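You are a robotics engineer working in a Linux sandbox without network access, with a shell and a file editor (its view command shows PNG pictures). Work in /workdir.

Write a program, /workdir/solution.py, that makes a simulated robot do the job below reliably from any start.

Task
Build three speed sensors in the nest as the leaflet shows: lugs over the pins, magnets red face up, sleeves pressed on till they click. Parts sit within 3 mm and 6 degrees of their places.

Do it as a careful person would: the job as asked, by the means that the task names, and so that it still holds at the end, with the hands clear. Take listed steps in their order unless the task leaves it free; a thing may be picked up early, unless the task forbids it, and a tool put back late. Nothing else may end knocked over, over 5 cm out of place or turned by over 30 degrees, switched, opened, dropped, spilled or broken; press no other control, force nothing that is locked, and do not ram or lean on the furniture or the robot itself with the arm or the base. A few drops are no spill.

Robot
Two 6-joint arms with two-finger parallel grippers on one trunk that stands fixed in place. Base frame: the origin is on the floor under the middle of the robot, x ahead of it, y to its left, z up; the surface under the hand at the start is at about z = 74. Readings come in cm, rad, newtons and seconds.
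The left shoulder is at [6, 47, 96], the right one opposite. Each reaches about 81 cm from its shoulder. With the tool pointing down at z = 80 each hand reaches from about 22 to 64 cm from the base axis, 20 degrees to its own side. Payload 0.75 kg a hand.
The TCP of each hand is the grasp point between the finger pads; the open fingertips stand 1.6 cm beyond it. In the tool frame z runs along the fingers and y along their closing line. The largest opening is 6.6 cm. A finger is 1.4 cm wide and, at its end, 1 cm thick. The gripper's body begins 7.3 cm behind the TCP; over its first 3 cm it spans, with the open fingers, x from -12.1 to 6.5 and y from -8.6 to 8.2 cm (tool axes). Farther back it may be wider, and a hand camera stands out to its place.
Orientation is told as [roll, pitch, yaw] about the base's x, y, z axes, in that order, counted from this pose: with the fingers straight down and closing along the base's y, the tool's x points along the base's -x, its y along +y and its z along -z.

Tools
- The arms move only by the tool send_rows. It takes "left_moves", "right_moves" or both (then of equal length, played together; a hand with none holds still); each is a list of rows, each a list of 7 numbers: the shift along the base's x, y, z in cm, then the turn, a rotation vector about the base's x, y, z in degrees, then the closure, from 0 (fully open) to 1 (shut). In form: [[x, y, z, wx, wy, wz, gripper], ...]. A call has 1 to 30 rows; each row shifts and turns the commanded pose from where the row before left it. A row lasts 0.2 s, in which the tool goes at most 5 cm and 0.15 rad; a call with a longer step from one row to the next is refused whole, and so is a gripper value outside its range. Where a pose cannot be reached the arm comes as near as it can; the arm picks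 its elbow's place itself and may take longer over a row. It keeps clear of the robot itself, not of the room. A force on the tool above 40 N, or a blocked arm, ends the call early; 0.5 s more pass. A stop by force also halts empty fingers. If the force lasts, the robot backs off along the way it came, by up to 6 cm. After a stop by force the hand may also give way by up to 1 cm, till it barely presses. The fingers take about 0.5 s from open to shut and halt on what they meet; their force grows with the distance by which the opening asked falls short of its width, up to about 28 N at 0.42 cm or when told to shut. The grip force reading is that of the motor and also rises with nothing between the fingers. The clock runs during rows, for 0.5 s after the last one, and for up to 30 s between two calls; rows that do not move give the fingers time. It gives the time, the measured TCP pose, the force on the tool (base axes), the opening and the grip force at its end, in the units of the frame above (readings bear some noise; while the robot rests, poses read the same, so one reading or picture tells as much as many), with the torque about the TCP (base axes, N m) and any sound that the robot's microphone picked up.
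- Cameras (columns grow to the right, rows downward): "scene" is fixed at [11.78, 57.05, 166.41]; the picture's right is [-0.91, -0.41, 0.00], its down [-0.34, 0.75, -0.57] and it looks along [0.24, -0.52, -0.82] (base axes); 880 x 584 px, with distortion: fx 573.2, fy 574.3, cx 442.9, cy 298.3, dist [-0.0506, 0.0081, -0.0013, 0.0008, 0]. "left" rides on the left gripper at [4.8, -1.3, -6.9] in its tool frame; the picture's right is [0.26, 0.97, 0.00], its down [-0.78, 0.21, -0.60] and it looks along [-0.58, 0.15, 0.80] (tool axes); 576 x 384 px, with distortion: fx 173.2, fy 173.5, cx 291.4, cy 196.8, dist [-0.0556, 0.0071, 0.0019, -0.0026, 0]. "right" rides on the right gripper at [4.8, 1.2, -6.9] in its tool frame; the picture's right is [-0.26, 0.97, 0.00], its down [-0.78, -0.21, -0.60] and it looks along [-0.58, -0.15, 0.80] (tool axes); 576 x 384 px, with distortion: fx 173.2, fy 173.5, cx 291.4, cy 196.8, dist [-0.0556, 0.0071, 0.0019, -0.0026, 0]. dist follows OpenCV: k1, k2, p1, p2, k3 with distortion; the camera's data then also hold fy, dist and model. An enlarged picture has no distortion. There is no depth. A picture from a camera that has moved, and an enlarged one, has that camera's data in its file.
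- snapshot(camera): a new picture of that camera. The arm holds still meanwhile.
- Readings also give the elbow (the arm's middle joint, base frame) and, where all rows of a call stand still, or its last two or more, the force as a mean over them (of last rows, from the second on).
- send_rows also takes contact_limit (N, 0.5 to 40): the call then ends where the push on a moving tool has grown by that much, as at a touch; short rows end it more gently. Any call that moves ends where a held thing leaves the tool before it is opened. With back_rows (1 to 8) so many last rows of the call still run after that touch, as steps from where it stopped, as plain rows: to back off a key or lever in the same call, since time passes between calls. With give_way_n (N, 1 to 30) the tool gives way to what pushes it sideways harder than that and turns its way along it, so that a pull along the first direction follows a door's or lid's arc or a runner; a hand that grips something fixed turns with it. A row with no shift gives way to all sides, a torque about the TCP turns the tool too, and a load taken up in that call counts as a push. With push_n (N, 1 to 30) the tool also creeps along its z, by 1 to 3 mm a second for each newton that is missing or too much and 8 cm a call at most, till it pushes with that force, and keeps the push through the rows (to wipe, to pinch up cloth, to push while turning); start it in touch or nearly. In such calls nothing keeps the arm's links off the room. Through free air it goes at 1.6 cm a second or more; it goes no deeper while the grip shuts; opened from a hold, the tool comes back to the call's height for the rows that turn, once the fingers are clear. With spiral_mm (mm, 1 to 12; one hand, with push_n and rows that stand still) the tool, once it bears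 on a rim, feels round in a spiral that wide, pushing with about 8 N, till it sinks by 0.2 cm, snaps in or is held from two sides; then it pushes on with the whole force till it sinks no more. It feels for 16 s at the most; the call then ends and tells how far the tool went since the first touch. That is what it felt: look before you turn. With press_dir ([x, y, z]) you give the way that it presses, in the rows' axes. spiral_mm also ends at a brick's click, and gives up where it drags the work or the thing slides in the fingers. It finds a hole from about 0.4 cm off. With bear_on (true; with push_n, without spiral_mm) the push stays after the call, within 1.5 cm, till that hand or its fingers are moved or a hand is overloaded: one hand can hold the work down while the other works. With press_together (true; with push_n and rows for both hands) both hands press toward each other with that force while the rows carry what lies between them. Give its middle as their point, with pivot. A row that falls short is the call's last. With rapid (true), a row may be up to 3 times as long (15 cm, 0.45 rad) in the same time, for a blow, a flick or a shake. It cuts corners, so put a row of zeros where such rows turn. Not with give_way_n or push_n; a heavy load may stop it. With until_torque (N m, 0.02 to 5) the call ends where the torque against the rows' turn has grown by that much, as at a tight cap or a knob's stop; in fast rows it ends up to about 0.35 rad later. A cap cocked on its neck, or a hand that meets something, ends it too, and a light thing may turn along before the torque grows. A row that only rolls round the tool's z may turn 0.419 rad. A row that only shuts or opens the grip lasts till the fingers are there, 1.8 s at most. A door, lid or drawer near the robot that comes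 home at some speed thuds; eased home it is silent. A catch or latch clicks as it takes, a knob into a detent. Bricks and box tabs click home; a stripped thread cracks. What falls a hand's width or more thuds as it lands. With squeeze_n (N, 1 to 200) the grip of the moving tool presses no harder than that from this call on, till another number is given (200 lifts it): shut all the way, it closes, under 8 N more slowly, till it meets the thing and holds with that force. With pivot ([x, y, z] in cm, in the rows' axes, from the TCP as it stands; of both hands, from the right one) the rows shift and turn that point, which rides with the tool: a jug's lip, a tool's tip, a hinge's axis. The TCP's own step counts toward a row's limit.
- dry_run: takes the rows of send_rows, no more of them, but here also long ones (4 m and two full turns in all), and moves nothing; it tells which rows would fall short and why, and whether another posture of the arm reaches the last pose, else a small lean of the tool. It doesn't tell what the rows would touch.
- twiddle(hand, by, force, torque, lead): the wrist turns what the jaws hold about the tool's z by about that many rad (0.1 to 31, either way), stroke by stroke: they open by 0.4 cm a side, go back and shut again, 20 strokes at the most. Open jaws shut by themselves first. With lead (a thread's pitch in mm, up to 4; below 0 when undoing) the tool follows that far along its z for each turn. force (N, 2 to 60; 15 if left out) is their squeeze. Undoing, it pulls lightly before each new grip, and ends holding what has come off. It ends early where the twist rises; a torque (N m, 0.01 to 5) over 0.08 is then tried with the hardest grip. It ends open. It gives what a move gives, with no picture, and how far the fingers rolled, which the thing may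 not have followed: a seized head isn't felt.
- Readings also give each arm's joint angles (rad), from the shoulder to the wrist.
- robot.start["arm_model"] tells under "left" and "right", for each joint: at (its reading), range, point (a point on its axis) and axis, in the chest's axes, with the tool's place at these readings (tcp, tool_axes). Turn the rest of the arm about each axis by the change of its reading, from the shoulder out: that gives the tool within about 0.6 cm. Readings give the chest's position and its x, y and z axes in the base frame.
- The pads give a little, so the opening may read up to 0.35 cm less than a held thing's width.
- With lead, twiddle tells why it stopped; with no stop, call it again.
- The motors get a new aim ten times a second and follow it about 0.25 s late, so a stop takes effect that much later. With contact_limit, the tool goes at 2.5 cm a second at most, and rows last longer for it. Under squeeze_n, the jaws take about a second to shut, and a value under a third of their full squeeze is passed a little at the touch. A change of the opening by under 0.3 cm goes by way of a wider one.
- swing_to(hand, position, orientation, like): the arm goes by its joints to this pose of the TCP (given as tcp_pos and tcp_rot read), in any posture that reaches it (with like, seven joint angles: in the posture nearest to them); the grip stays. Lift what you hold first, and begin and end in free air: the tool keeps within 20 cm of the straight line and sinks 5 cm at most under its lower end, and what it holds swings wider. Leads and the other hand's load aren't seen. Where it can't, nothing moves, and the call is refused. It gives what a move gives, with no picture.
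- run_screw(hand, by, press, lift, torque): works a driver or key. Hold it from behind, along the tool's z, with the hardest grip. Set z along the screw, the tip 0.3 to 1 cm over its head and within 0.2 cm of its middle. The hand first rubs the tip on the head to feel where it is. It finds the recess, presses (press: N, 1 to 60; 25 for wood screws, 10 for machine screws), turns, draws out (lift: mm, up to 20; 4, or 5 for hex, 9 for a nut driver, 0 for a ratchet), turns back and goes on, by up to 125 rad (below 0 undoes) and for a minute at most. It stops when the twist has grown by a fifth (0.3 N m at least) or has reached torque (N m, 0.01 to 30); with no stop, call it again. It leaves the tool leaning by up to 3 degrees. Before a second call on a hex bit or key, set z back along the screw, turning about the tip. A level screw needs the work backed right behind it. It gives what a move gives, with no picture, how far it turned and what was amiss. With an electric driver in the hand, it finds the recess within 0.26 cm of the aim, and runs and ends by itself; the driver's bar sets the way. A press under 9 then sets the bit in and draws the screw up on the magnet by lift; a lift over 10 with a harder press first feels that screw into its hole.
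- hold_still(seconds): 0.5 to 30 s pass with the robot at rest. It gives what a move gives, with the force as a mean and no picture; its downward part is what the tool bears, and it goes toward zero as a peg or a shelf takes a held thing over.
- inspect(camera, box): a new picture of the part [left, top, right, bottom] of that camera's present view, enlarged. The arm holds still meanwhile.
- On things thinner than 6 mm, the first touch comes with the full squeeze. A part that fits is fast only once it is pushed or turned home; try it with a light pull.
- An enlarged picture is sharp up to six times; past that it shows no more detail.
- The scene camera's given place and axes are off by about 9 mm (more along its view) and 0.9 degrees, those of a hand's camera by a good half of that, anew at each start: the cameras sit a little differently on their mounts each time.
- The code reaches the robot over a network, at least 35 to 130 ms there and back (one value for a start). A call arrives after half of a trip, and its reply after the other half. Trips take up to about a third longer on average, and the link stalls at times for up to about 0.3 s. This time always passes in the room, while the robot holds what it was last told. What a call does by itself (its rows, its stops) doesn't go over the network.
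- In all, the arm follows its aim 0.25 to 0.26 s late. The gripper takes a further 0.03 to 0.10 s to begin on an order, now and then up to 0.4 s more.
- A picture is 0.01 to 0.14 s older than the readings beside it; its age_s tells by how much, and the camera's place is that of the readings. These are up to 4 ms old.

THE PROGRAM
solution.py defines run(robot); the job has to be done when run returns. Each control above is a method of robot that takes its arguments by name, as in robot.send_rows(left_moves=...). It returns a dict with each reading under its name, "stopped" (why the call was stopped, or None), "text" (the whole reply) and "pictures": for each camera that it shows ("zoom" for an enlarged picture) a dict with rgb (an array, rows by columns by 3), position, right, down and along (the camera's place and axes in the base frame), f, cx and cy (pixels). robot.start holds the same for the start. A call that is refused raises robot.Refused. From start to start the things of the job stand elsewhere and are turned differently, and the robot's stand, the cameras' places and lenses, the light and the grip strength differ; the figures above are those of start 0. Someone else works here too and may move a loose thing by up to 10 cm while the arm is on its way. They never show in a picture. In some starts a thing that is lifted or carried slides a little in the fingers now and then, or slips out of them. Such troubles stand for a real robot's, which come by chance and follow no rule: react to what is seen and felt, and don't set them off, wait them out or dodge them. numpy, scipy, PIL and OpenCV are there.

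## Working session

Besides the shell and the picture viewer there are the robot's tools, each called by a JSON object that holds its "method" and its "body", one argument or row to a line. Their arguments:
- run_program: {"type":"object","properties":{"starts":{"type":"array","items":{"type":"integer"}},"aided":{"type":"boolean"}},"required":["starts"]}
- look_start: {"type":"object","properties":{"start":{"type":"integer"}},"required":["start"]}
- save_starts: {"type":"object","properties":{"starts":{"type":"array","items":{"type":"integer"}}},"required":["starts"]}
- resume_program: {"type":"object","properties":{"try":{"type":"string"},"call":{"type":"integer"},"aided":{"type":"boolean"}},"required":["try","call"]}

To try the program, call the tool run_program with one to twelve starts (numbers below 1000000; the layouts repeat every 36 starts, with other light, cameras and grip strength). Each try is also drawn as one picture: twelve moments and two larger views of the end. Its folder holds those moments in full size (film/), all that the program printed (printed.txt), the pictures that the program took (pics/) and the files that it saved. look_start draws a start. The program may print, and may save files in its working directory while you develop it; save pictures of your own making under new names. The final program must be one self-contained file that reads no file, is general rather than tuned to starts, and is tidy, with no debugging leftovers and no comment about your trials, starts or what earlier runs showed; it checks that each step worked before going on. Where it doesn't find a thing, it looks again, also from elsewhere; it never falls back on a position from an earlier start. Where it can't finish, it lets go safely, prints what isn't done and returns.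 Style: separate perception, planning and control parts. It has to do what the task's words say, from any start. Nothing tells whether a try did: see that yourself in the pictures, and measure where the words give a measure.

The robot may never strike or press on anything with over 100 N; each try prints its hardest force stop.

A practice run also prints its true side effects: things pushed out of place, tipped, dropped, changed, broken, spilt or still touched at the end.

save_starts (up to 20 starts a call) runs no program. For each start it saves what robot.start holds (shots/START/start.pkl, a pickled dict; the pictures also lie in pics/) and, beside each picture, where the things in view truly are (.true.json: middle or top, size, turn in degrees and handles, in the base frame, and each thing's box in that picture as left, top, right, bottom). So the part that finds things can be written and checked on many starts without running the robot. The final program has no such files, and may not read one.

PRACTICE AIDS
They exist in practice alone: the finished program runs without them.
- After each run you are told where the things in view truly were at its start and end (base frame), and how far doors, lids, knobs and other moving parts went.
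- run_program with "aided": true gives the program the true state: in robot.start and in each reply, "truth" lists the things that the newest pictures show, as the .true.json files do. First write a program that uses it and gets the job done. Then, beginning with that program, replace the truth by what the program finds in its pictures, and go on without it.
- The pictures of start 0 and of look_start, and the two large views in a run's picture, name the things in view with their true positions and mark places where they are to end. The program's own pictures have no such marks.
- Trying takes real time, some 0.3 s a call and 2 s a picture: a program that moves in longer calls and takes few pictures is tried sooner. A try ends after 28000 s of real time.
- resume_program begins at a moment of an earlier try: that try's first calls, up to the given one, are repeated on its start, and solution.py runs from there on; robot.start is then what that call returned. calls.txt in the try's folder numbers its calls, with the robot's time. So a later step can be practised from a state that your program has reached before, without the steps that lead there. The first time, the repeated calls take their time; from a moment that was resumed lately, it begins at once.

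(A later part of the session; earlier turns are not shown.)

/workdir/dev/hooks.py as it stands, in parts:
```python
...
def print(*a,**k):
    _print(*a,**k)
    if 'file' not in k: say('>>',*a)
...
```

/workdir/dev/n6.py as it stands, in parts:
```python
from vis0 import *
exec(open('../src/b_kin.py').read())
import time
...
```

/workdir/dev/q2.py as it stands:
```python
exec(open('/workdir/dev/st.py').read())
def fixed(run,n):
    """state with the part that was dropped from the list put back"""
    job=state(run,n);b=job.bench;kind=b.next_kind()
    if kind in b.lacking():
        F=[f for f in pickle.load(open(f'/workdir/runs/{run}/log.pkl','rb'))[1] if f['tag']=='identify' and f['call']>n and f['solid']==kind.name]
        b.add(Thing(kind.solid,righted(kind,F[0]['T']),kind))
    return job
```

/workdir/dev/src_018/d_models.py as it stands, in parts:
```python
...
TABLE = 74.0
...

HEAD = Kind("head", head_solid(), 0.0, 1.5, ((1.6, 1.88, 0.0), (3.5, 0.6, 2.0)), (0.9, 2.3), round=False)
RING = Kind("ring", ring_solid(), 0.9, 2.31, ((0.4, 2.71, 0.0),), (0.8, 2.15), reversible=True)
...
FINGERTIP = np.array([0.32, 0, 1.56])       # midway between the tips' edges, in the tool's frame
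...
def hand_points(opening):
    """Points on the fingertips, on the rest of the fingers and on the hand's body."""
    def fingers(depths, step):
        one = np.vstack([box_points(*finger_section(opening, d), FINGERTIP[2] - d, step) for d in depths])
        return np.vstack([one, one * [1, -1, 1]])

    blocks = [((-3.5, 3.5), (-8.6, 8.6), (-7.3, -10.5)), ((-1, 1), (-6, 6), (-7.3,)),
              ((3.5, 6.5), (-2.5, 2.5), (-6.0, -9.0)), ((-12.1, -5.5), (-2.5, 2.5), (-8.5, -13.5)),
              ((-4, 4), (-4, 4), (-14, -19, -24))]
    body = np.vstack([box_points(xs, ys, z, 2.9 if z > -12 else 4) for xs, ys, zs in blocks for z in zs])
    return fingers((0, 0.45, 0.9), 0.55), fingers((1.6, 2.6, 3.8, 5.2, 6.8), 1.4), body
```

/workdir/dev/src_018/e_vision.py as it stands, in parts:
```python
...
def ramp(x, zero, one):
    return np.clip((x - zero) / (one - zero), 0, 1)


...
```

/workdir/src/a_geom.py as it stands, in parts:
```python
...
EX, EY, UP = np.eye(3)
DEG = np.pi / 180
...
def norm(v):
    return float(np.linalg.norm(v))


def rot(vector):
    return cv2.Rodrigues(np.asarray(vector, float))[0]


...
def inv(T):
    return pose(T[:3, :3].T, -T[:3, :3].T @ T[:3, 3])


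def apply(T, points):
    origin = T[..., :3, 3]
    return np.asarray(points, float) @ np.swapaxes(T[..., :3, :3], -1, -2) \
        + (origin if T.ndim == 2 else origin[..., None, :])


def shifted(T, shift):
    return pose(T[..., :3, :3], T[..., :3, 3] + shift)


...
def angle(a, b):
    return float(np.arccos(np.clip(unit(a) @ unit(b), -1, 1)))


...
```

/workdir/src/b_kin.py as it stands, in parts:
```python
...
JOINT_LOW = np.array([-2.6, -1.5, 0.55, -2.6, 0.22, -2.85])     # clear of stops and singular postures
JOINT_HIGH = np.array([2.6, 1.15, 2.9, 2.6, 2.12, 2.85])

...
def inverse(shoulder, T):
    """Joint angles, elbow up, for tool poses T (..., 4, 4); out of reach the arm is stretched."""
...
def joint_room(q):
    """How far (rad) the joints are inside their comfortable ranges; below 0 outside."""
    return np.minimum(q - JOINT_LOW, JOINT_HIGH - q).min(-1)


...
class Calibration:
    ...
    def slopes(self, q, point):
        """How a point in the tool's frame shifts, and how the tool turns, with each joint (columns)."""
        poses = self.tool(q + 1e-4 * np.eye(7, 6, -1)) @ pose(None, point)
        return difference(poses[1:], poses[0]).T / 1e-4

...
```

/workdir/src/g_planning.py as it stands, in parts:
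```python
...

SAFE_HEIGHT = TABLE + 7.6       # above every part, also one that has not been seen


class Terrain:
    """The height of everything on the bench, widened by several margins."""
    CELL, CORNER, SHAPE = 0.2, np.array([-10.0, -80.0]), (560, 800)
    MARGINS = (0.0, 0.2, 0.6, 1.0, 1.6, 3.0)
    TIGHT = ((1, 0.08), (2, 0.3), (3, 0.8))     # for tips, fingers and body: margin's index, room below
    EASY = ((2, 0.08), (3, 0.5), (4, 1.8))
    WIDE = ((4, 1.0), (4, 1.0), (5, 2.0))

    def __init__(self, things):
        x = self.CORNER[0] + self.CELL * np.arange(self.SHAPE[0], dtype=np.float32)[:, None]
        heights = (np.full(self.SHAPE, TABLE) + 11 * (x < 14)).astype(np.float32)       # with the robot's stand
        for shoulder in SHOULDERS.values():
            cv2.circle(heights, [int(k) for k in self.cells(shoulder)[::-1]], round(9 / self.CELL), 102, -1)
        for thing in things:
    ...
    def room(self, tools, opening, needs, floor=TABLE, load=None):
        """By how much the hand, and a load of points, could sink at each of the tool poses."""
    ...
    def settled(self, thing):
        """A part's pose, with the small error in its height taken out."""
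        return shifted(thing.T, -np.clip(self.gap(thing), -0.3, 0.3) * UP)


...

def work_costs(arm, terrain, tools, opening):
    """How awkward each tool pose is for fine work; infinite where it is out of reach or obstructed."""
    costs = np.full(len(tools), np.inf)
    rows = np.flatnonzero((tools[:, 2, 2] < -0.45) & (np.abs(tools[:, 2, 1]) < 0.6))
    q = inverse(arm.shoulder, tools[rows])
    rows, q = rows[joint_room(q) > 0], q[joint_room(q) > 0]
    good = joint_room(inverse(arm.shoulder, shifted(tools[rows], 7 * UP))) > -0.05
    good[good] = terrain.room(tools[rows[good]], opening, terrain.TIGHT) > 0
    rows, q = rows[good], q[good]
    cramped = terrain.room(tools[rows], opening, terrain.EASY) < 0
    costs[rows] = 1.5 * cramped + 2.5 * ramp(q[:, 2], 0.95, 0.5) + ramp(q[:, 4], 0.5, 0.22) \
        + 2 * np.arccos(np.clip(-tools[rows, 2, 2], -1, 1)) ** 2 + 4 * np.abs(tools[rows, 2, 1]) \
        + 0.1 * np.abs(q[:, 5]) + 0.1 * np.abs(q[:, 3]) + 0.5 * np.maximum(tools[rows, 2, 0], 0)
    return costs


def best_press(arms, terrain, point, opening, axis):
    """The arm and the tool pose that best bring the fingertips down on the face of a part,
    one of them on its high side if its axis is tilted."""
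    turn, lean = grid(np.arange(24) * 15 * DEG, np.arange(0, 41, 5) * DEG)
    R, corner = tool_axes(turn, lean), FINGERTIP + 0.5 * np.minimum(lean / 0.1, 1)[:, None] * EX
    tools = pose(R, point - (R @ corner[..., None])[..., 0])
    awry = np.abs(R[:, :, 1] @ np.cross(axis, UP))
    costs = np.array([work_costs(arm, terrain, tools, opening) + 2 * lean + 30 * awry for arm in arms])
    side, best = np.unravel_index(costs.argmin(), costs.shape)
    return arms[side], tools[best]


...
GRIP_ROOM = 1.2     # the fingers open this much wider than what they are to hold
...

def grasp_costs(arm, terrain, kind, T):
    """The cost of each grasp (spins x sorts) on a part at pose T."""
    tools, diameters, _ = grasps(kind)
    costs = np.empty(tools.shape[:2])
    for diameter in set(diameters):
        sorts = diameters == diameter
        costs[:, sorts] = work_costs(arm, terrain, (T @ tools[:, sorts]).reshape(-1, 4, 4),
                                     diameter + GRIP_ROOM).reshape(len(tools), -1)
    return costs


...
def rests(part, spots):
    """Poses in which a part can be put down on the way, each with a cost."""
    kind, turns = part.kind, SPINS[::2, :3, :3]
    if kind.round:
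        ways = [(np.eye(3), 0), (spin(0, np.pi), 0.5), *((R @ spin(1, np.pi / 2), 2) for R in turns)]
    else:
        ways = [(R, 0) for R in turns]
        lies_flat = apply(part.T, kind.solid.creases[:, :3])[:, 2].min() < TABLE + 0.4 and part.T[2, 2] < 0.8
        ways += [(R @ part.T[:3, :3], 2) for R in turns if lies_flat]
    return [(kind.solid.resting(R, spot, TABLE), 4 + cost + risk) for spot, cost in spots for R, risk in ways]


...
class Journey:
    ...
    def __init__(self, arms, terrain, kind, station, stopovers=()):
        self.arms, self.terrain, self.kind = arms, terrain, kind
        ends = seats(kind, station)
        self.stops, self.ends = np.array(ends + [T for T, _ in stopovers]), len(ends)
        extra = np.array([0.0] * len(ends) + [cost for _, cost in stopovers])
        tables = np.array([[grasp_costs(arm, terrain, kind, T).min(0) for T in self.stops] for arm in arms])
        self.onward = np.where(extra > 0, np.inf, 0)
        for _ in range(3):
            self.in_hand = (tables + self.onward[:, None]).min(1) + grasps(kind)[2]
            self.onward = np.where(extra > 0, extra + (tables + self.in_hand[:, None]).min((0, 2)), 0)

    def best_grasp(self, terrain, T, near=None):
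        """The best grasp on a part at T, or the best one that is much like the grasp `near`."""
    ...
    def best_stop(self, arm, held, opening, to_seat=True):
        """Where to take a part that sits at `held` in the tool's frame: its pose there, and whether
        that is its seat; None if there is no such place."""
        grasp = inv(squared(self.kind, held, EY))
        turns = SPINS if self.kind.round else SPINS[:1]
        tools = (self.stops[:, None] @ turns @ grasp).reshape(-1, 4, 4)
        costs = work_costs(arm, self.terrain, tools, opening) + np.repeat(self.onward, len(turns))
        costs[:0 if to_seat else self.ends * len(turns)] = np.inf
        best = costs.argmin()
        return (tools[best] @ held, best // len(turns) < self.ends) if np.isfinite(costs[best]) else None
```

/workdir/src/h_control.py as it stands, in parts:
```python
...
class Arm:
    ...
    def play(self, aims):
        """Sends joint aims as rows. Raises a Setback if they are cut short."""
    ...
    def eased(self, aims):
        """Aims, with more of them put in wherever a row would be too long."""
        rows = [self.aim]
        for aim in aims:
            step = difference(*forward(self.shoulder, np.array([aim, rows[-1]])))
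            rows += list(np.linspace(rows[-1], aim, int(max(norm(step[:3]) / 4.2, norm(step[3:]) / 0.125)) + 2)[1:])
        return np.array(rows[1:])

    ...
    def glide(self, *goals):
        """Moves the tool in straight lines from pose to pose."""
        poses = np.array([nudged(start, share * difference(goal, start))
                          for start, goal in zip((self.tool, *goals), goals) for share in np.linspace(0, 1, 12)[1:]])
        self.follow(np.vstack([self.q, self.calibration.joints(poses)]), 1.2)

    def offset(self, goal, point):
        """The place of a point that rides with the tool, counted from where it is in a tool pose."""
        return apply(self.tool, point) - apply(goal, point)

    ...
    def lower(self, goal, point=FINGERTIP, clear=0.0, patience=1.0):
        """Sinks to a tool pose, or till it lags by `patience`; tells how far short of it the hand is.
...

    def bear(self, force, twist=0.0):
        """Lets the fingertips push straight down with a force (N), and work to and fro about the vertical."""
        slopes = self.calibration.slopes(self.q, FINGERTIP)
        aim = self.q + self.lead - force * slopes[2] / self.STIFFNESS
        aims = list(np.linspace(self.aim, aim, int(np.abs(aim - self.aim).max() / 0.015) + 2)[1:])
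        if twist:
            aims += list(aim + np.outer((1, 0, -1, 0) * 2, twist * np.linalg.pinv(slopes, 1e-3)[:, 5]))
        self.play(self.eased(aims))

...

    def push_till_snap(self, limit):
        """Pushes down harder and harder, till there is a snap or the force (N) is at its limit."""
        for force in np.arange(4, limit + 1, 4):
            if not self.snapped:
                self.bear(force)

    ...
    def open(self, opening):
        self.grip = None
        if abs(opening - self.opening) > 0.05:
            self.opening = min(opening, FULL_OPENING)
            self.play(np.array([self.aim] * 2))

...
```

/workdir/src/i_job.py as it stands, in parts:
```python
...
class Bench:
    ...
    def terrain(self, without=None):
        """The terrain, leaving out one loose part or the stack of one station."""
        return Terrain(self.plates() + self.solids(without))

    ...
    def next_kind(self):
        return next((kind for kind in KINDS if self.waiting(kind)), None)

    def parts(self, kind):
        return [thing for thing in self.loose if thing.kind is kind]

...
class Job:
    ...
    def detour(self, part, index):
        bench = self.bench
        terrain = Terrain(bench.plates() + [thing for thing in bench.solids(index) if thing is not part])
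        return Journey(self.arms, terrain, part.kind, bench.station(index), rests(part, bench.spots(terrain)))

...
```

```bash
cd /workdir && python3 - <<'E'
def sub(p,pairs):
    s=open(p).read()
    for a,b in pairs:
        assert s.count(a)==1,(p,a,s.count(a));s=s.replace(a,b)
    open(p,'w').write(s)
def between(p,a,b,new):
    s=open(p).read();i=s.index(a);j=s.index(b,i);open(p,'w').write(s[:i]+new+s[j:])
open('/workdir/dev/ed.py','w').write('''def sub(p,*pairs):
    p='/workdir/'+p;s=open(p).read()
    for a,b in pairs:
        assert s.count(a)==1,(p,a,s.count(a));s=s.replace(a,b)
    open(p,'w').write(s)
def span(p,a,b,new):
    p='/workdir/'+p;s=open(p).read();assert s.count(a)==1,(a,s.count(a));i=s.index(a);j=s.index(b,i) if b else len(s);open(p,'w').write(s[:i]+new+s[j:])
''')
between('src/h_control.py','    def bear(self','    def push_till_snap','''    def bear(self, force):
        """Lets the fingertips push straight down with a force (N)."""
        aim = self.q + self.lead - force * self.calibration.slopes(self.q, FINGERTIP)[2] / self.STIFFNESS
        self.play(self.eased(np.linspace(self.aim, aim, int(np.abs(aim - self.aim).max() / 0.015) + 2)[1:]))

    def wiggle(self, twist):
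        """Works the hand to and fro about the vertical through its fingertips."""
        turn = twist * np.linalg.pinv(self.calibration.slopes(self.q, FINGERTIP), 1e-3)[:, 5]
        self.play(self.eased(self.aim + np.outer((1, 0, -1, 0) * 2, turn)))

    def pull_free(self):
        """Draws a held part up a little, and twists it loose from whatever it is wedged on."""
        self.glide(shifted(self.tool, 0.4 * UP))
        self.wiggle(7 * DEG)

    def ease_in(self, goal, mouth, point, is_square=lambda: True):
        """Lowers a held part, whose guide begins `mouth` above its goal. Where it catches it is
        wiggled under a light push, unless it has missed the guide or no longer sits square."""
        for _ in range(4):
            short = self.lower(shifted(goal, -0.15 * UP), point, mouth, 0.33) - 0.15
            if short < 0.1 or norm(self.offset(goal, point)[:2]) > (0.12 if short > mouth - 0.3 else 0.45):
                return
            self.bear(3.2)
            self.wiggle(4 * DEG)
            if not is_square() or self.offset(goal, point)[2] > short - 0.15:
                return

''')
sub('src/g_planning.py',[
('''    TIGHT = ((1, 0.08), (2, 0.3), (3, 0.8))     # for tips, fingers and body: margin's index, room below
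''','''    BARE = ((0, 0.05), (1, 0.15), (2, 0.45))    # for tips, fingers and body: margin's index, room below
    TIGHT = ((1, 0.05), (2, 0.3), (3, 0.8))
'''),
('EASY = ((2, 0.08)','EASY = ((2, 0.05)'),
('def grasp_costs(arm, terrain, kind, T):','def grasp_costs(arm, terrain, kind, T, lean=STEEP):'),
('diameter + GRIP_ROOM).reshape(len(tools), -1)','diameter + GRIP_ROOM, lean).reshape(len(tools), -1)'),
('SAFE_HEIGHT = TABLE + 7.6       # above every part, also one that has not been seen\n','SAFE_HEIGHT = TABLE + 7.6       # above every part, also one that has not been seen\nSTEEP = 79 * DEG                # the farthest that a hand leans\n'),
('''        tables = np.array([[grasp_costs(arm, terrain, kind, T).min(0) for T in self.stops] for arm in arms])
''','''        self.leans = np.where(extra > 0, STEEP, 56 * DEG)
        tables = np.array([[grasp_costs(arm, terrain, kind, T, lean).min(0) for T, lean in zip(self.stops, self.leans)]
                           for arm in arms])
'''),
('''        costs = work_costs(arm, self.terrain, tools, opening) + np.repeat(self.onward, len(turns))
''','''        costs = work_costs(arm, self.terrain, shifted(tools, 0.2 * UP), opening, np.repeat(self.leans, len(turns)))
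        costs += np.repeat(self.onward, len(turns))
'''),
('''        ways = [(R, 0) for R in turns]
        lies_flat = apply(part.T, kind.solid.creases[:, :3])[:, 2].min() < TABLE + 0.4 and part.T[2, 2] < 0.8
        ways += [(R @ part.T[:3, :3], 2) for R in turns if lies_flat]
''','''        lying = rot(between([0.288, np.copysign(0.913, part.T[2, 1]), -0.287], UP))     # on flange, lug and pole
        ways = [(R, 0) for R in turns] + [(R @ lying, 2) for R in turns if part.T[2, 2] < 0.8]
''')])
between('src/g_planning.py','def work_costs(','def best_press(','''def work_costs(arm, terrain, tools, opening, lean=STEEP):
    """How awkward each tool pose is for fine work; infinite where it is out of reach or obstructed."""
    rows = np.flatnonzero((tools[:, 2, 2] < -np.cos(lean)) & (np.abs(tools[:, 2, 1]) < 0.6))
    q = inverse(arm.shoulder, tools[rows])
    rows, q = rows[joint_room(q) > 0], q[joint_room(q) > 0]
    costs = np.full(len(tools), np.inf)
    costs[rows] = 2.5 * ramp(q[:, 2], 0.95, 0.5) + ramp(q[:, 4], 0.5, 0.22) \\
        + 2 * np.arccos(np.clip(-tools[rows, 2, 2], -1, 1)) ** 2 + 4 * np.abs(tools[rows, 2, 1]) \\
        + 0.1 * np.abs(q[:, 5]) + 0.1 * np.abs(q[:, 3]) + 0.5 * np.maximum(tools[rows, 2, 0], 0)
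    costs[rows[joint_room(inverse(arm.shoulder, shifted(tools[rows], 7 * UP))) < -0.05]] = np.inf
    rows = np.flatnonzero(np.isfinite(costs))
    for needs, penalty in ((terrain.BARE, np.inf), (terrain.TIGHT, 5.0), (terrain.EASY, 1.5)):
        cramped = terrain.room(tools[rows], opening, needs) < 0
        costs[rows[cramped]] += penalty
        rows = rows[~cramped]
    return costs


''')
sub('src/d_models.py',[('((1.6, 1.88, 0.0), (3.5, 0.6, 2.0))','((1.6, 1.88, 0.0), (3.5, 0.6, 2.0), (4.2, 0.6, 2.5))'),
('2.9 if z > -12 else 4)','1.8 if z > -9 else 3.5)')])
sub('src/b_kin.py',[('[2.6, 1.15, 2.9','[2.6, 1.17, 2.9')])
E
export OMP_NUM_THREADS=1; cat > dev/q4.py <<'E'
exec(open('/workdir/dev/q2.py').read())
def show(job,part,index):
    b=job.bench;t=time.time();J=job.detour(part,index);T=part.T;ter=b.terrain(part);T=ter.settled(part)
    for step in range(4):
        g=J.best_grasp(ter,T)
        if not np.isfinite(g.cost): print('   no grasp');break
        W=T@g.tool;held=inv(g.tool);S,seat=J.best_stop(g.arm,held,g.diameter+GRIP_ROOM);V=S@g.tool
        print(f'   {g.arm.side} {g.cost:.1f} d{g.diameter} z{apply(g.tool,FINGERTIP)[2]:.1f} lean {np.arcsin(-W[2,0])/DEG:.0f} roll {np.arcsin(W[2,1])/DEG:.0f} q{inverse(g.arm.shoulder,W).round(1)} -> {S[:3,3].round(0)} tilt {angle(S[:3,2],UP)/DEG:.0f} lean {np.arcsin(-V[2,0])/DEG:.0f} roll {np.arcsin(V[2,1])/DEG:.0f} q{inverse(g.arm.shoulder,V).round(1)}',seat)
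        if seat: break
        T=S
    print('   t',round(time.time()-t))
if __name__=='__main__':
  for run,n,i in (('022_start4',270,1),('022_start12',562,2),('022_start2',479,2),('022_start15',753,0)):
    job=fixed(run,n);b=job.bench;kind=b.next_kind();print(run)
    for part in b.parts(kind): show(job,part,i)
E
python3 dev/q4.py | sed 's/  */ /g'
```

```text
022_start4
 left 20.7 d1.88 z1.6 lean -24 roll -6 q[-1.1 0.7 1.6 0.6 0.6 2.2] -> [39. 34. 76.] tilt 107 lean -24 roll -2 q[-0.3 0.7 1.6 -0.1 1.2 -0.1] False
 left 12.7 d0.6 z3.5 lean -32 roll -2 q[-0.3 0.9 1.4 -0.1 1.5 -0.1] -> [34. 0. 76.] tilt 0 lean 75 roll -0 q[-0.7 0.9 1.7 -1.8 1.1 2.6] False
 right 0.2 d1.88 z1.5 lean 0 roll 0 q[ 1. 0.9 1. -0. 1.2 -0.5] -> [47. -8. 76.] tilt 0 lean 0 roll 0 q[0.8 0.9 1. 0. 1.3 1.8] True
 t 9
022_start12
 left 22.4 d1.88 z1.6 lean -24 roll -11 q[-0.4 1.1 0.8 -0.5 1.2 -1. ] -> [31. 36. 76.] tilt 107 lean -24 roll -12 q[-0.1 0.5 2.1 -0.4 0.9 -0. ] False
 left 12.5 d0.6 z3.5 lean -32 roll 2 q[-0.2 0.6 1.9 -0.2 1.2 -0.3] -> [58. 28. 76.] tilt 0 lean 75 roll 0 q[ 0. 1. 1.5 -1.6 1.2 2.4] False
 left 0.1 d1.88 z1.5 lean 8 roll 0 q[-0.3 0.8 1.2 0. 1. -0.1] -> [46. 5. 76.] tilt 0 lean 8 roll 0 q[-0.8 0.9 1. 0. 1.1 -0. ] True
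 t 8
022_start2
 left 7.5 d2.71 z0.4 lean 30 roll 0 q[-0.7 1.2 0.7 -0. 0.7 0.1] -> [46. 4. 77.] tilt 0 lean 30 roll 0 q[-0.7 0.8 1.4 -0.5 0.6 1. ] True
 t 1
022_start15
 left 10.6 d1.7 z0.4 lean 30 roll 0 q[-0.6 1.1 0.9 -0.5 0.8 1. ] -> [39. -6. 74.] tilt 0 lean 30 roll 0 q[-1.1 0.9 1.2 0.3 0.5 -0.5] False
 right 0.0 d1.7 z0.3 lean 0 roll 0 q[ 0.9 0.9 1.2 -0. 1.1 0.1] -> [ 51. -16. 79.] tilt 0 lean -0 roll -0 q[ 0.6 0.9 1. -0. 1.2 0.1] True
 t 2
```

```bash
cd /workdir && wc -l src/*.py && cat src/i_job.py
```

```text
   105 src/a_geom.py
    94 src/b_kin.py
   114 src/c_solid.py
   175 src/d_models.py
   240 src/e_vision.py
   277 src/f_perception.py
   288 src/g_planning.py
   230 src/h_control.py
   531 src/i_job.py
  2054 total


# ======================================================================================
# THE JOB
# ======================================================================================

class GiveUp(Exception):
    """The job cannot go on."""


class Bench:
    """What is known of the things on the table."""

    def __init__(self):
        self.nest, self.leaflet, self.boards, self.loose = None, None, [], []
        self.built, self.table = [[] for _ in POCKETS], None

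    def station(self, index):
        return self.nest.T @ pose(None, POCKETS[index] * EY)

    def stacks(self, without=None):
        return [Thing(kind.solid, seats(kind, self.station(index))[0], kind)
                for index, kinds in enumerate(self.built) if index != without for kind in kinds]

    def plates(self):
        return [thing for thing in (self.nest, *self.boards) if thing]

    def solids(self, without=None):
        things = [self.leaflet, *self.loose, *self.stacks(without)]
        return [thing for thing in things if thing and thing is not without]

    def terrain(self, without=None):
        """The terrain, leaving out one loose part or the stack of one station."""
        return Terrain(self.plates() + self.solids(without))

    def waiting(self, kind):
        """The stations that lack a kind of part."""
        return [index for index, kinds in enumerate(self.built) if kind not in kinds]

    def next_kind(self):
        return next((kind for kind in KINDS if self.waiting(kind)), None)

    def parts(self, kind):
        return [thing for thing in self.loose if thing.kind is kind]

    def lacking(self):
        return [kind for kind in KINDS if len(self.parts(kind)) < len(self.waiting(kind))]

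    def add(self, part):
        self.loose = [thing for thing in self.loose if norm(thing.middle - part.middle) > 1.2] + [part]

    def spots(self, terrain):
        """Free places on the table between the arms, each with a cost for lack of room."""
        x, y = grid(np.arange(22, 58, 1.0), np.arange(-36, 36.5, 1.0))
        places = np.c_[x, y, np.full(len(x), TABLE)]
        free = cv2.distanceTransform((terrain.layers[0] < TABLE + 0.1).astype(np.uint8), cv2.DIST_L2, 5)
        inland = cv2.distanceTransform(self.table, cv2.DIST_L2, 5)[Mosaic.cells(places)] * Mosaic.CELL
        room = np.minimum(free[terrain.cells(places)] * terrain.CELL, inland)
        merit, spots = np.minimum(room, 5) - 0.03 * np.abs(y) - 0.02 * x - 99 * (room < 2.6), []
        while len(spots) < 12 and merit.max() > -9:
            best = merit.argmax()
            spots.append((places[best], 0.5 * max(4.5 - room[best], 0)))
            merit[np.linalg.norm(places - places[best], axis=1) < 6] = -99
        return spots

    def recheck(self, view, without):
        """Brings the neighbours of what a view is aimed at into line with that view."""
        for thing in self.plates() + self.loose:
            if thing is not without and thing.solid.distance(apply(inv(thing.T), view.target)) < 5:
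                fit = track([view], thing, 0.6, (0.4, 0.4, 0.02, 0.002, 0.002, 0.02))
                if fit.merit > 0.4 and fit.count > 25:
                    thing.T = fit.T


class Scout:
    """Moves the hands about in free air, and finds things with their cameras."""

    def __init__(self, robot):
        self.arms = [Arm(robot, side) for side in SHOULDERS]
        self.bench, self.active = Bench(), None

    def park(self, arm):
        home = pose(tool_axes(0.0), [31, arm.shoulder[1], 102])
        arm.travel(route(arm, self.bench.terrain(), home))
        self.active = None

    def bring(self, arm, tool, load=None, terrain=None):
        """Takes a hand to a pose above the parts, the other hand being out of the way."""
        if self.active not in (None, arm):
            self.park(self.active)
        self.active = arm
        arm.travel(route(arm, terrain or self.bench.terrain(), tool, load))

    def look(self, point, distance, slant, half, others=(), terrain=None):
        """A view of a point, by whichever hand is better placed; None if neither can see it."""
        terrain, options = terrain or self.bench.terrain(), []
        for arm in self.arms:
            tool, cost = best_viewpoint(arm, terrain, point, distance, slant, others)
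            options.append((cost + 0.03 * norm(point - arm.shoulder) + 0.5 * (arm is not self.active), arm, tool))
        _, arm, tool = min(options, key=lambda option: option[0])
        if tool is None:
            return None
        self.bring(arm, tool, terrain=terrain)
        arm.open(FULL_OPENING)
        return arm.view(point, half)

    def check_cameras(self):
        for arm in self.arms:
            self.park(arm)
        for arm in self.arms:
            for attempt in range(6):
                if attempt:
                    arm.glide(shifted(arm.tool, [2, -0.04 * arm.shoulder[1], -2]))
                arm.open(FULL_OPENING - 0.8 * (attempt % 3))
                picture = arm.enlarge(FINGERTIP - 0.5 * UP, 4.1)
                mount = fit_mount(picture, arm.width, arm.stated_mount)
                if mount is not None:
                    arm.mount, arm.gains = mount, white_balance(picture["rgb"])
                    break
            else:
                raise GiveUp(f"the {arm.side} camera does not make out its own fingers")
            arm.open(FULL_OPENING)

    def find_nest(self):
        views = []
        for x, y in [(44, 0), (44, -10), (44, 10), (52, 0), (36, 0), (44, -20), (44, 20)] * 2:
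            point = np.array([x, y, NEST_TOP])
            views.append(self.look(point, 32, 0.3, 15, views[-3:]))
            T = views[-1] and fit_nest(views[-1], pose(None, point), 11)
            if T is not None:
                self.bench.nest = Thing(NEST, levelled(T, NEST_TOP))
                return
        raise GiveUp("the nest is nowhere to be seen")

    def calibrate(self):
        """Learns both arms' errors from many views of the nest."""
        sightings, nest = {side: [] for side in SHOULDERS}, self.bench.nest
        for arm in sorted(self.arms, key=lambda arm: arm is not self.active):
            seen, tried = sightings[arm.side], [arm.q]
            while len(seen) < 12 and len(tried) <= 30:
                terrain, point = self.bench.terrain(), apply(nest.T, [-0.8, 0, 0])
                self.bring(arm, novel_viewpoint(arm, terrain, point, tried), terrain=terrain)
                view = arm.view(point, 11)
                tried.append(view.q)
                T = fit_nest(view, nest.T, 6 if len(seen) < 6 else 2.5)
                if T is not None:
                    seen.append((view.q, arm.mount @ inv(view.T) @ T))
                    if len(seen) in (1, 3, 6, 12) or len(tried) > 20:
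                        nest.T, calibrations = fit_calibrations(sightings)
                        for each in self.arms:
                            each.calibration = calibrations.get(each.side, each.calibration)
            if len(seen) < 6:
                raise GiveUp(f"the {arm.side} camera does not make out the nest")

    def overview(self, points, slant):
        terrain = self.bench.terrain()
        views = (self.look(np.array([x, y, TABLE]), 30, slant, 13, terrain=terrain) for x, y in points)
        return [view for view in views if view]

    def survey(self, shift=0.0, slant=0.0):
        """Looks over the whole table for the fixtures and the parts."""
        bench, side = self.bench, self.active.shoulder[1] / 47 if self.active else 1
        rows = [(x, side * y + shift) for k, y in enumerate((46, 28, 10, -8, -26, -44))
                for x in (31, 47, 63)[::(-1) ** k]]
        views, spent = self.overview(rows, slant), []
        for y in (0, 18, -18, 9, -9, None):
            T = fit_leaflet([view for view in views if view.target[0] > 55 and abs(view.target[1]) < 36])
            if T is not None:
                bench.leaflet = Thing(LEAFLET, T)
            if bench.leaflet or y is None:
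                break
            views += self.overview([(66, y)], 0.7)
        for _ in range(8):
            mosaic = Mosaic(views)
            bench.table = mosaic.table()
            share, place = mosaic.peak(mosaic.mean(mosaic.unseen() * (self.region() > 0), 2), spent, 8)
            if share < 0.5:
                break
            spent.append(place)
            views += self.overview([place[:2]], slant)
        found = mosaic.boards([thing for thing in (bench.nest, bench.leaflet) if thing])
        bench.boards = found + [old for old in bench.boards if all(old.solid is not new.solid for new in found)]
        self.examine(mosaic, 40)

    def region(self):
        """For each cell of the table, how easily a hand reaches it, from 0 to 1."""
        places = Mosaic.places()
        reach = np.min([np.linalg.norm((places - shoulder)[..., :2], axis=-1) for shoulder in SHOULDERS.values()], 0)
        region = self.bench.table * (reach < 72) * ramp(reach, 78, 60)
        if self.bench.leaflet:
            local = apply(inv(self.bench.leaflet.T), places)
            region *= (local[..., 0] < 0) | (np.abs(local[..., 1]) > 22)
        return region.astype(np.float32)

    def examine(self, mosaic, tries):
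        """Takes a close look at what a mosaic hints at, clear and near hints first, till no part is lacking."""
        bench, region, spent = self.bench, self.region(), []
        while bench.lacking() and len(spent) < tries:
            hints = mosaic.hints(bench.plates(), bench.solids(), region > 0) * region
            away = np.linalg.norm(Mosaic.places() - (self.active or self.arms[0]).tool[:3, 3], axis=-1)
            summits = (hints > 0.2) & (hints == cv2.dilate(hints, disc(4)))
            worth, place = mosaic.peak(summits * np.minimum(hints, 0.9) / (1 + away / 300), spent, 2.2)
            if worth == 0:
                break
            spent.append(place)
            self.identify(place)

    def identify(self, place):
        bench, views, terrain = self.bench, [], self.bench.terrain()
        floors = Terrain(bench.plates()).floors(place)
        point, kinds = np.r_[place[:2], floors[0] + 1], [kind for kind in KINDS if bench.waiting(kind)]
        for count in (2, 3):
            while len(views) < count:
                views.append(self.look(point, 19, 0.45, 4.6, views, terrain))
                if views[-1] is None:
                    return
            fit, kind = identify(views, point, floors, kinds)
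            if fit.merit > 0.55 or fit.merit < 0.25:
                break
            point = apply(fit.T, kind.solid.middle)
        if fit.merit > (0.4 if kind and kind.solid.marks else 0.52):
            part = Thing(kind.solid, righted(kind, fit.T), kind)
            if -1.8 < terrain.gap(part) < 0.8:
                bench.add(part)

    def search(self, kind, last_seen):
        """Looks for lacking parts, first where one was last seen and then everywhere."""
        if last_seen is not None:
            x, y = last_seen[:2]
            self.examine(Mosaic(self.overview([(x - 4, y - 6), (x + 4, y + 6)], 0.2)), 6)
        for shift, slant in ((-6, 0.35), (3, 0.6)):
            if kind in self.bench.lacking():
                self.survey(shift, slant)

    def gauge(self, index):
        """The pose of the top part of a station, and how far that is above its seat; None if it is not there."""
        bench, views = self.bench, []
        station, stack = bench.station(index), bench.built[index]
        for slant in (0.65, 0.5, 0.8):
            views.append(self.look(apply(station, [-0.5, 0, 2.4]), 17, slant, 4.2, views))
            if views[-1] is None:
                break
            head = fit_station(views[-1], station, stack)
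            fit = fit_top(views[-1], head.T, stack) if stack[1:] else head
            if head.merit > 0.3 and fit.merit > 0.42:
                return fit.T, fit.T[2, 3] - (head.T if stack[1:] else station)[2, 3] - stack[-1].seat
        return None


class Job:
    """Builds the sensors, one kind of part after the other."""
    SEATED = 0.2        # how far above its seat a part may seem to be

    def __init__(self, robot):
        self.scout = Scout(robot)
        self.arms, self.bench = self.scout.arms, self.scout.bench
        self.unchecked, self.snapped, self.last_seen, self.carried = set(), set(), None, None

    def prepare(self):
        for step in (self.scout.check_cameras, self.scout.find_nest, self.scout.calibrate, self.scout.survey):
            if not any(self.attempt(step) for _ in range(3)):
                raise GiveUp("the arms cannot move freely")

    def build(self):
        steps = 0
        while self.unchecked or self.bench.next_kind():
            steps += 1
            if steps > 80:
                raise GiveUp("there have been too many setbacks")
            self.attempt(self.advance)

    def check(self):
        """Looks at all sensors once more, and mends what is amiss."""
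        self.unchecked.update(range(len(POCKETS)))
        self.build()

    def finish(self):
        if self.scout.active and not any(self.attempt(self.scout.park, self.scout.active) for _ in range(3)):
            print("The hand could not be taken clear of the work.")
        for index, stack in enumerate(self.bench.built):
            lacking = [kind.name for kind in KINDS if kind not in stack]
            state = f"lacks {', '.join(lacking)}" if lacking else "is unchecked" if index in self.unchecked else "is built"
            print(f"Sensor {index + 1} {state}.")

    def attempt(self, step, *arguments):
        """Takes a step, beginning with empty hands in free air; tells whether it went without a setback."""
        try:
            self.clear_hand()
            step(*arguments)
        except Setback as setback:
            print("Setback:", setback)
            return False
        return True

    def clear_hand(self):
        arm = self.scout.active
        if arm and arm.grip is not None:
            part, index, held = self.carried
            self.rise(arm, self.load(part.kind, held))
            stop = self.detour(part, index).best_stop(arm, held, arm.grip + GRIP_ROOM, to_seat=False)
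            self.put_down(arm, part.kind, held, stop[0] if stop else part.T)
        elif arm:
            if not arm.opening:
                arm.open(arm.width + GRIP_ROOM)
            self.rise(arm)

    def advance(self):
        """Checks a station that has been worked on, or else takes the next part one step on."""
        if self.unchecked:
            index = min(self.unchecked)
            self.review(index)
            return self.unchecked.remove(index)
        kind = self.bench.next_kind()
        if kind in self.bench.lacking():
            self.scout.search(kind, self.last_seen)
        if not self.bench.parts(kind):
            raise GiveUp(f"a {kind.name} is nowhere to be seen")
        self.move(*self.choose(kind))

    def review(self, index):
        """Presses home a station's top part if it stands proud, and strikes off what is not in its place."""
        stack, presses = self.bench.built[index], 0
        while stack:
            T, lift = self.scout.gauge(index) or (None, np.inf)
            if lift < self.SEATED and (stack[-1] is not SLEEVE or index in self.snapped or presses):
                return
            if presses < 2 and lift < stack[-1].mouth - stack[-1].seat - 0.4:
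                presses += 1
                self.press(index, lift, T[:3, 2])
                continue
            kind, self.last_seen = stack.pop(), self.bench.station(index)[:3, 3]
            print(f"Sensor {index + 1}: the {kind.name} is not in its place.")
            if T is not None:
                return self.bench.add(Thing(kind.solid, T, kind))

    def choose(self, kind):
        """The next part, its station and its journey."""
        bench = self.bench
        parts, stations = bench.parts(kind), bench.waiting(kind)
        journeys = {index: Journey(self.arms, bench.terrain(index), kind, bench.station(index)) for index in stations}
        costs = {}
        for part in parts:
            terrain = bench.terrain(part)
            for index in stations:
                costs[part, index] = min(journeys[index].best_grasp(terrain, terrain.settled(part)).cost, 12)
        count = min(len(parts), len(stations))
        pairings = [list(zip(some, places)) for some in itertools.combinations(parts, count)
                    for places in itertools.permutations(stations, count)]
        part, index = min(min(pairings, key=lambda pairs: sum(map(costs.get, pairs))), key=costs.get)
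        if costs[part, index] < 7:
            return part, index, journeys[index]
        return part, index, self.detour(part, index)

    def detour(self, part, index):
        bench = self.bench
        terrain = Terrain(bench.plates() + [thing for thing in bench.solids(index) if thing is not part])
        return Journey(self.arms, terrain, part.kind, bench.station(index), rests(part, bench.spots(terrain)))

    def move(self, part, index, journey):
        """Takes a part one step on: into its seat, or to a rest from which that can be reached."""
        try:
            arm, held = self.pick(part, index, journey)
            for aside in (0, 0, 1, 2, 3):
                opening = arm.grip + GRIP_ROOM
                stop = journey.best_stop(arm, held, opening) or self.detour(part, index).best_stop(arm, held, opening)
                T, is_seat = stop or (part.T, False)
                if not is_seat:
                    return self.put_down(arm, part.kind, held, T)
                T = shifted(T, 0.08 * bool(aside) * direction(aside * 120 * DEG))
                if self.insert(arm, part.kind, held, T, index):
                    return
                held = self.carried[2]
            self.unchecked.add(index)
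            raise Setback(f"the {part.kind.name} does not go in")
        except Lost:
            self.last_seen = self.scout.active.tool[:3, 3]
            near = norm((self.last_seen - self.bench.station(index)[:3, 3])[:2]) < 3.5
            if near and index in self.bench.waiting(part.kind):
                self.enter(part.kind, index)
            raise

    def enter(self, kind, index):
        """Notes that a part may now be in its seat."""
        self.bench.built[index].append(kind)
        self.unchecked.add(index)

    def confirm(self, part, views):
        fit = track(views, part, 1.0, (0.5, 0.5, 0.15, 0.03, 0.03, 0.2))
        if fit.merit < 0.33:
            self.bench.loose.remove(part)
            raise Setback(f"a {part.kind.name} is not where it was seen")
        part.T = righted(part.kind, fit.T)

    def pick(self, part, index, journey):
        """Grips and lifts a part; gives the arm and the part's pose in the tool's frame."""
        bench, self.last_seen = self.bench, part.middle
        terrain = bench.terrain(part)
        grasp = journey.best_grasp(terrain, terrain.settled(part))
        if not np.isfinite(grasp.cost):
            bench.loose.remove(part)
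            raise Setback(f"no grip on a {part.kind.name} leads to its place")
        arm = grasp.arm
        self.scout.bring(arm, peek(arm, terrain, hover_over(part.T @ grasp.tool, FULL_OPENING), part.middle))
        views = [arm.view(part.middle, 4.5)]
        self.confirm(part, views)
        bench.recheck(views[0], part)
        terrain = bench.terrain(part)
        grasp = journey.best_grasp(terrain, terrain.settled(part), grasp)
        if not np.isfinite(grasp.cost):
            raise Setback("there is no room for the fingers")
        arm.open(grasp.diameter + GRIP_ROOM)
        self.scout.bring(arm, hover_over(part.T @ grasp.tool, arm.width))
        arm.glide(shifted(part.T @ grasp.tool, 3.4 * UP))
        self.confirm(part, views + [arm.view(part.middle, part.solid.radius + 0.8)])
        if arm.line_up(terrain.settled(part) @ grasp.tool, 0.15) > 0.35:
            raise Setback(f"the fingers do not get to the {part.kind.name}")
        arm.close()
        bench.loose.remove(part)
        if not -0.5 < arm.width - grasp.diameter < 0.45:
            arm.open(max(arm.width + 0.6, grasp.diameter + GRIP_ROOM))
            raise Setback(f"the fingers did not close on the {part.kind.name}")
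        arm.grip, self.carried = arm.width, (part, index, inv(arm.tool) @ part.T)
        self.rise(arm, self.load(part.kind, self.carried[2]))
        return arm, self.in_hand(arm)

    @staticmethod
    def load(kind, held):
        return apply(held, kind.solid.creases[::5, :3])

    @staticmethod
    def rise(arm, load=None):
        hover = hover_over(arm.tool, arm.width, load)
        if hover[2, 3] > arm.tool[2, 3] + 1:
            arm.glide(hover)

    def in_hand(self, arm):
        """Where the carried part now sits in the tool's frame, as the hand's camera sees it."""
        part, index, held = self.carried
        view = arm.view(apply(arm.tool @ held, part.solid.middle), part.solid.radius + 0.4)
        fit = fit_held(view, part.kind, view.T @ inv(arm.mount), held)
        if fit.merit > 0.3:
            self.carried = (part, index, arm.mount @ inv(view.T) @ fit.T)
        return self.carried[2]

    def let_go(self, arm):
        arm.bear(0)
        arm.open(arm.width + GRIP_ROOM)

    def put_down(self, arm, kind, held, T):
        self.scout.bring(arm, hover_over(T @ inv(held), arm.width, self.load(kind, held)), self.load(kind, held))
        held = self.in_hand(arm)
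        tool = T @ inv(held)
        arm.line_up(shifted(tool, 0.35 * UP), 0.5)
        arm.lower(shifted(tool, -0.4 * UP), clear=0.6, patience=0.4)
        self.bench.add(Thing(kind.solid, arm.tool @ held, kind))
        self.let_go(arm)

    def find_station(self, arm, index, tool, load=None):
        """Takes a hand over a station, turned as in `tool`, and finds the pose of the station's
        pocket or, once that is in, of its head."""
        bench = self.bench
        station, stack, terrain = bench.station(index), bench.built[index], bench.terrain()
        point = apply(station, [-0.8, 0, 1.2 if stack else 0])
        self.scout.bring(arm, peek(arm, terrain, hover_over(tool, arm.width, load), point, load), load, terrain)
        view = arm.view(point, 3.6 if stack else 5.0)
        if stack:
            fit = fit_station(view, station, stack)
        else:
            fit = track([view], bench.nest, 0.8, (0.5, 0.5, 0.15, 0.004, 0.004, 0.02))
        if fit.merit < 0.3:
            self.unchecked.add(index)
            raise Setback(f"sensor {index + 1} does not look as it should")
        return fit.T if stack else fit.T @ pose(None, POCKETS[index] * EY)

    def insert(self, arm, kind, planned, seat, index):
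        """Lowers the carried part into its seat and lets go; tells whether it went in."""
        on_station, mouth = inv(self.bench.station(index)) @ seat, kind.mouth - kind.seat
        station = self.find_station(arm, index, seat @ inv(planned), self.load(kind, planned))
        held = self.in_hand(arm)
        if angle(held[:3, 2], planned[:3, 2]) > 4 * DEG:
            return False
        tool, load = station @ on_station @ inv(held), self.load(kind, held)
        front = apply(held, kind.solid.middle[2] * UP) - kind.solid.half[2] * tool[2, :3]
        if arm.line_up(shifted(tool, (mouth + 0.25) * UP), 0.1, front) > 0.25:
            return False
        arm.snapped = False
        lift = arm.ease_in(tool, mouth, front)
        if lift > self.SEATED:
            now = self.in_hand(arm)
            lift = apply(arm.tool @ now - tool @ held, kind.solid.middle)[2]
        if lift > (mouth - 0.5 if kind.round else 0.3) and abs(arm.width - arm.grip) < 0.4:
            self.rise(arm, load)
            return False
        self.enter(kind, index)
        if kind is SLEEVE:
            self.snap(arm, index, 8)
        self.let_go(arm)
        return True

    def snap(self, arm, index, force):
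        arm.push_till_snap(force)
        if arm.snapped:
            self.snapped.add(index)

    def press(self, index, lift, axis):
        """Pushes the top part of a station home with the fingertips."""
        bench = self.bench
        kind, station = bench.built[index][-1], bench.station(index)
        height, opening = kind.face
        point = apply(station, (kind.seat + height) * UP)
        arm, tool = best_press(self.arms, bench.terrain(index), point, opening, axis)
        self.scout.bring(arm, hover_over(tool, arm.width))
        arm.open(opening)
        tool = self.find_station(arm, index, tool) @ inv(station) @ tool
        arm.line_up(shifted(tool, (lift + 0.5) * UP), 0.15)
        arm.snapped = False
        arm.ease_in(tool, lift + 0.2, FINGERTIP)
        if kind is SLEEVE:
            self.snap(arm, index, 24)
        self.rise(arm)


def run(robot):
    job = Job(robot)
    try:
        job.prepare()
        job.build()
        job.check()
    except GiveUp as reason:
        print("Not finished:", reason)
    job.finish()
```

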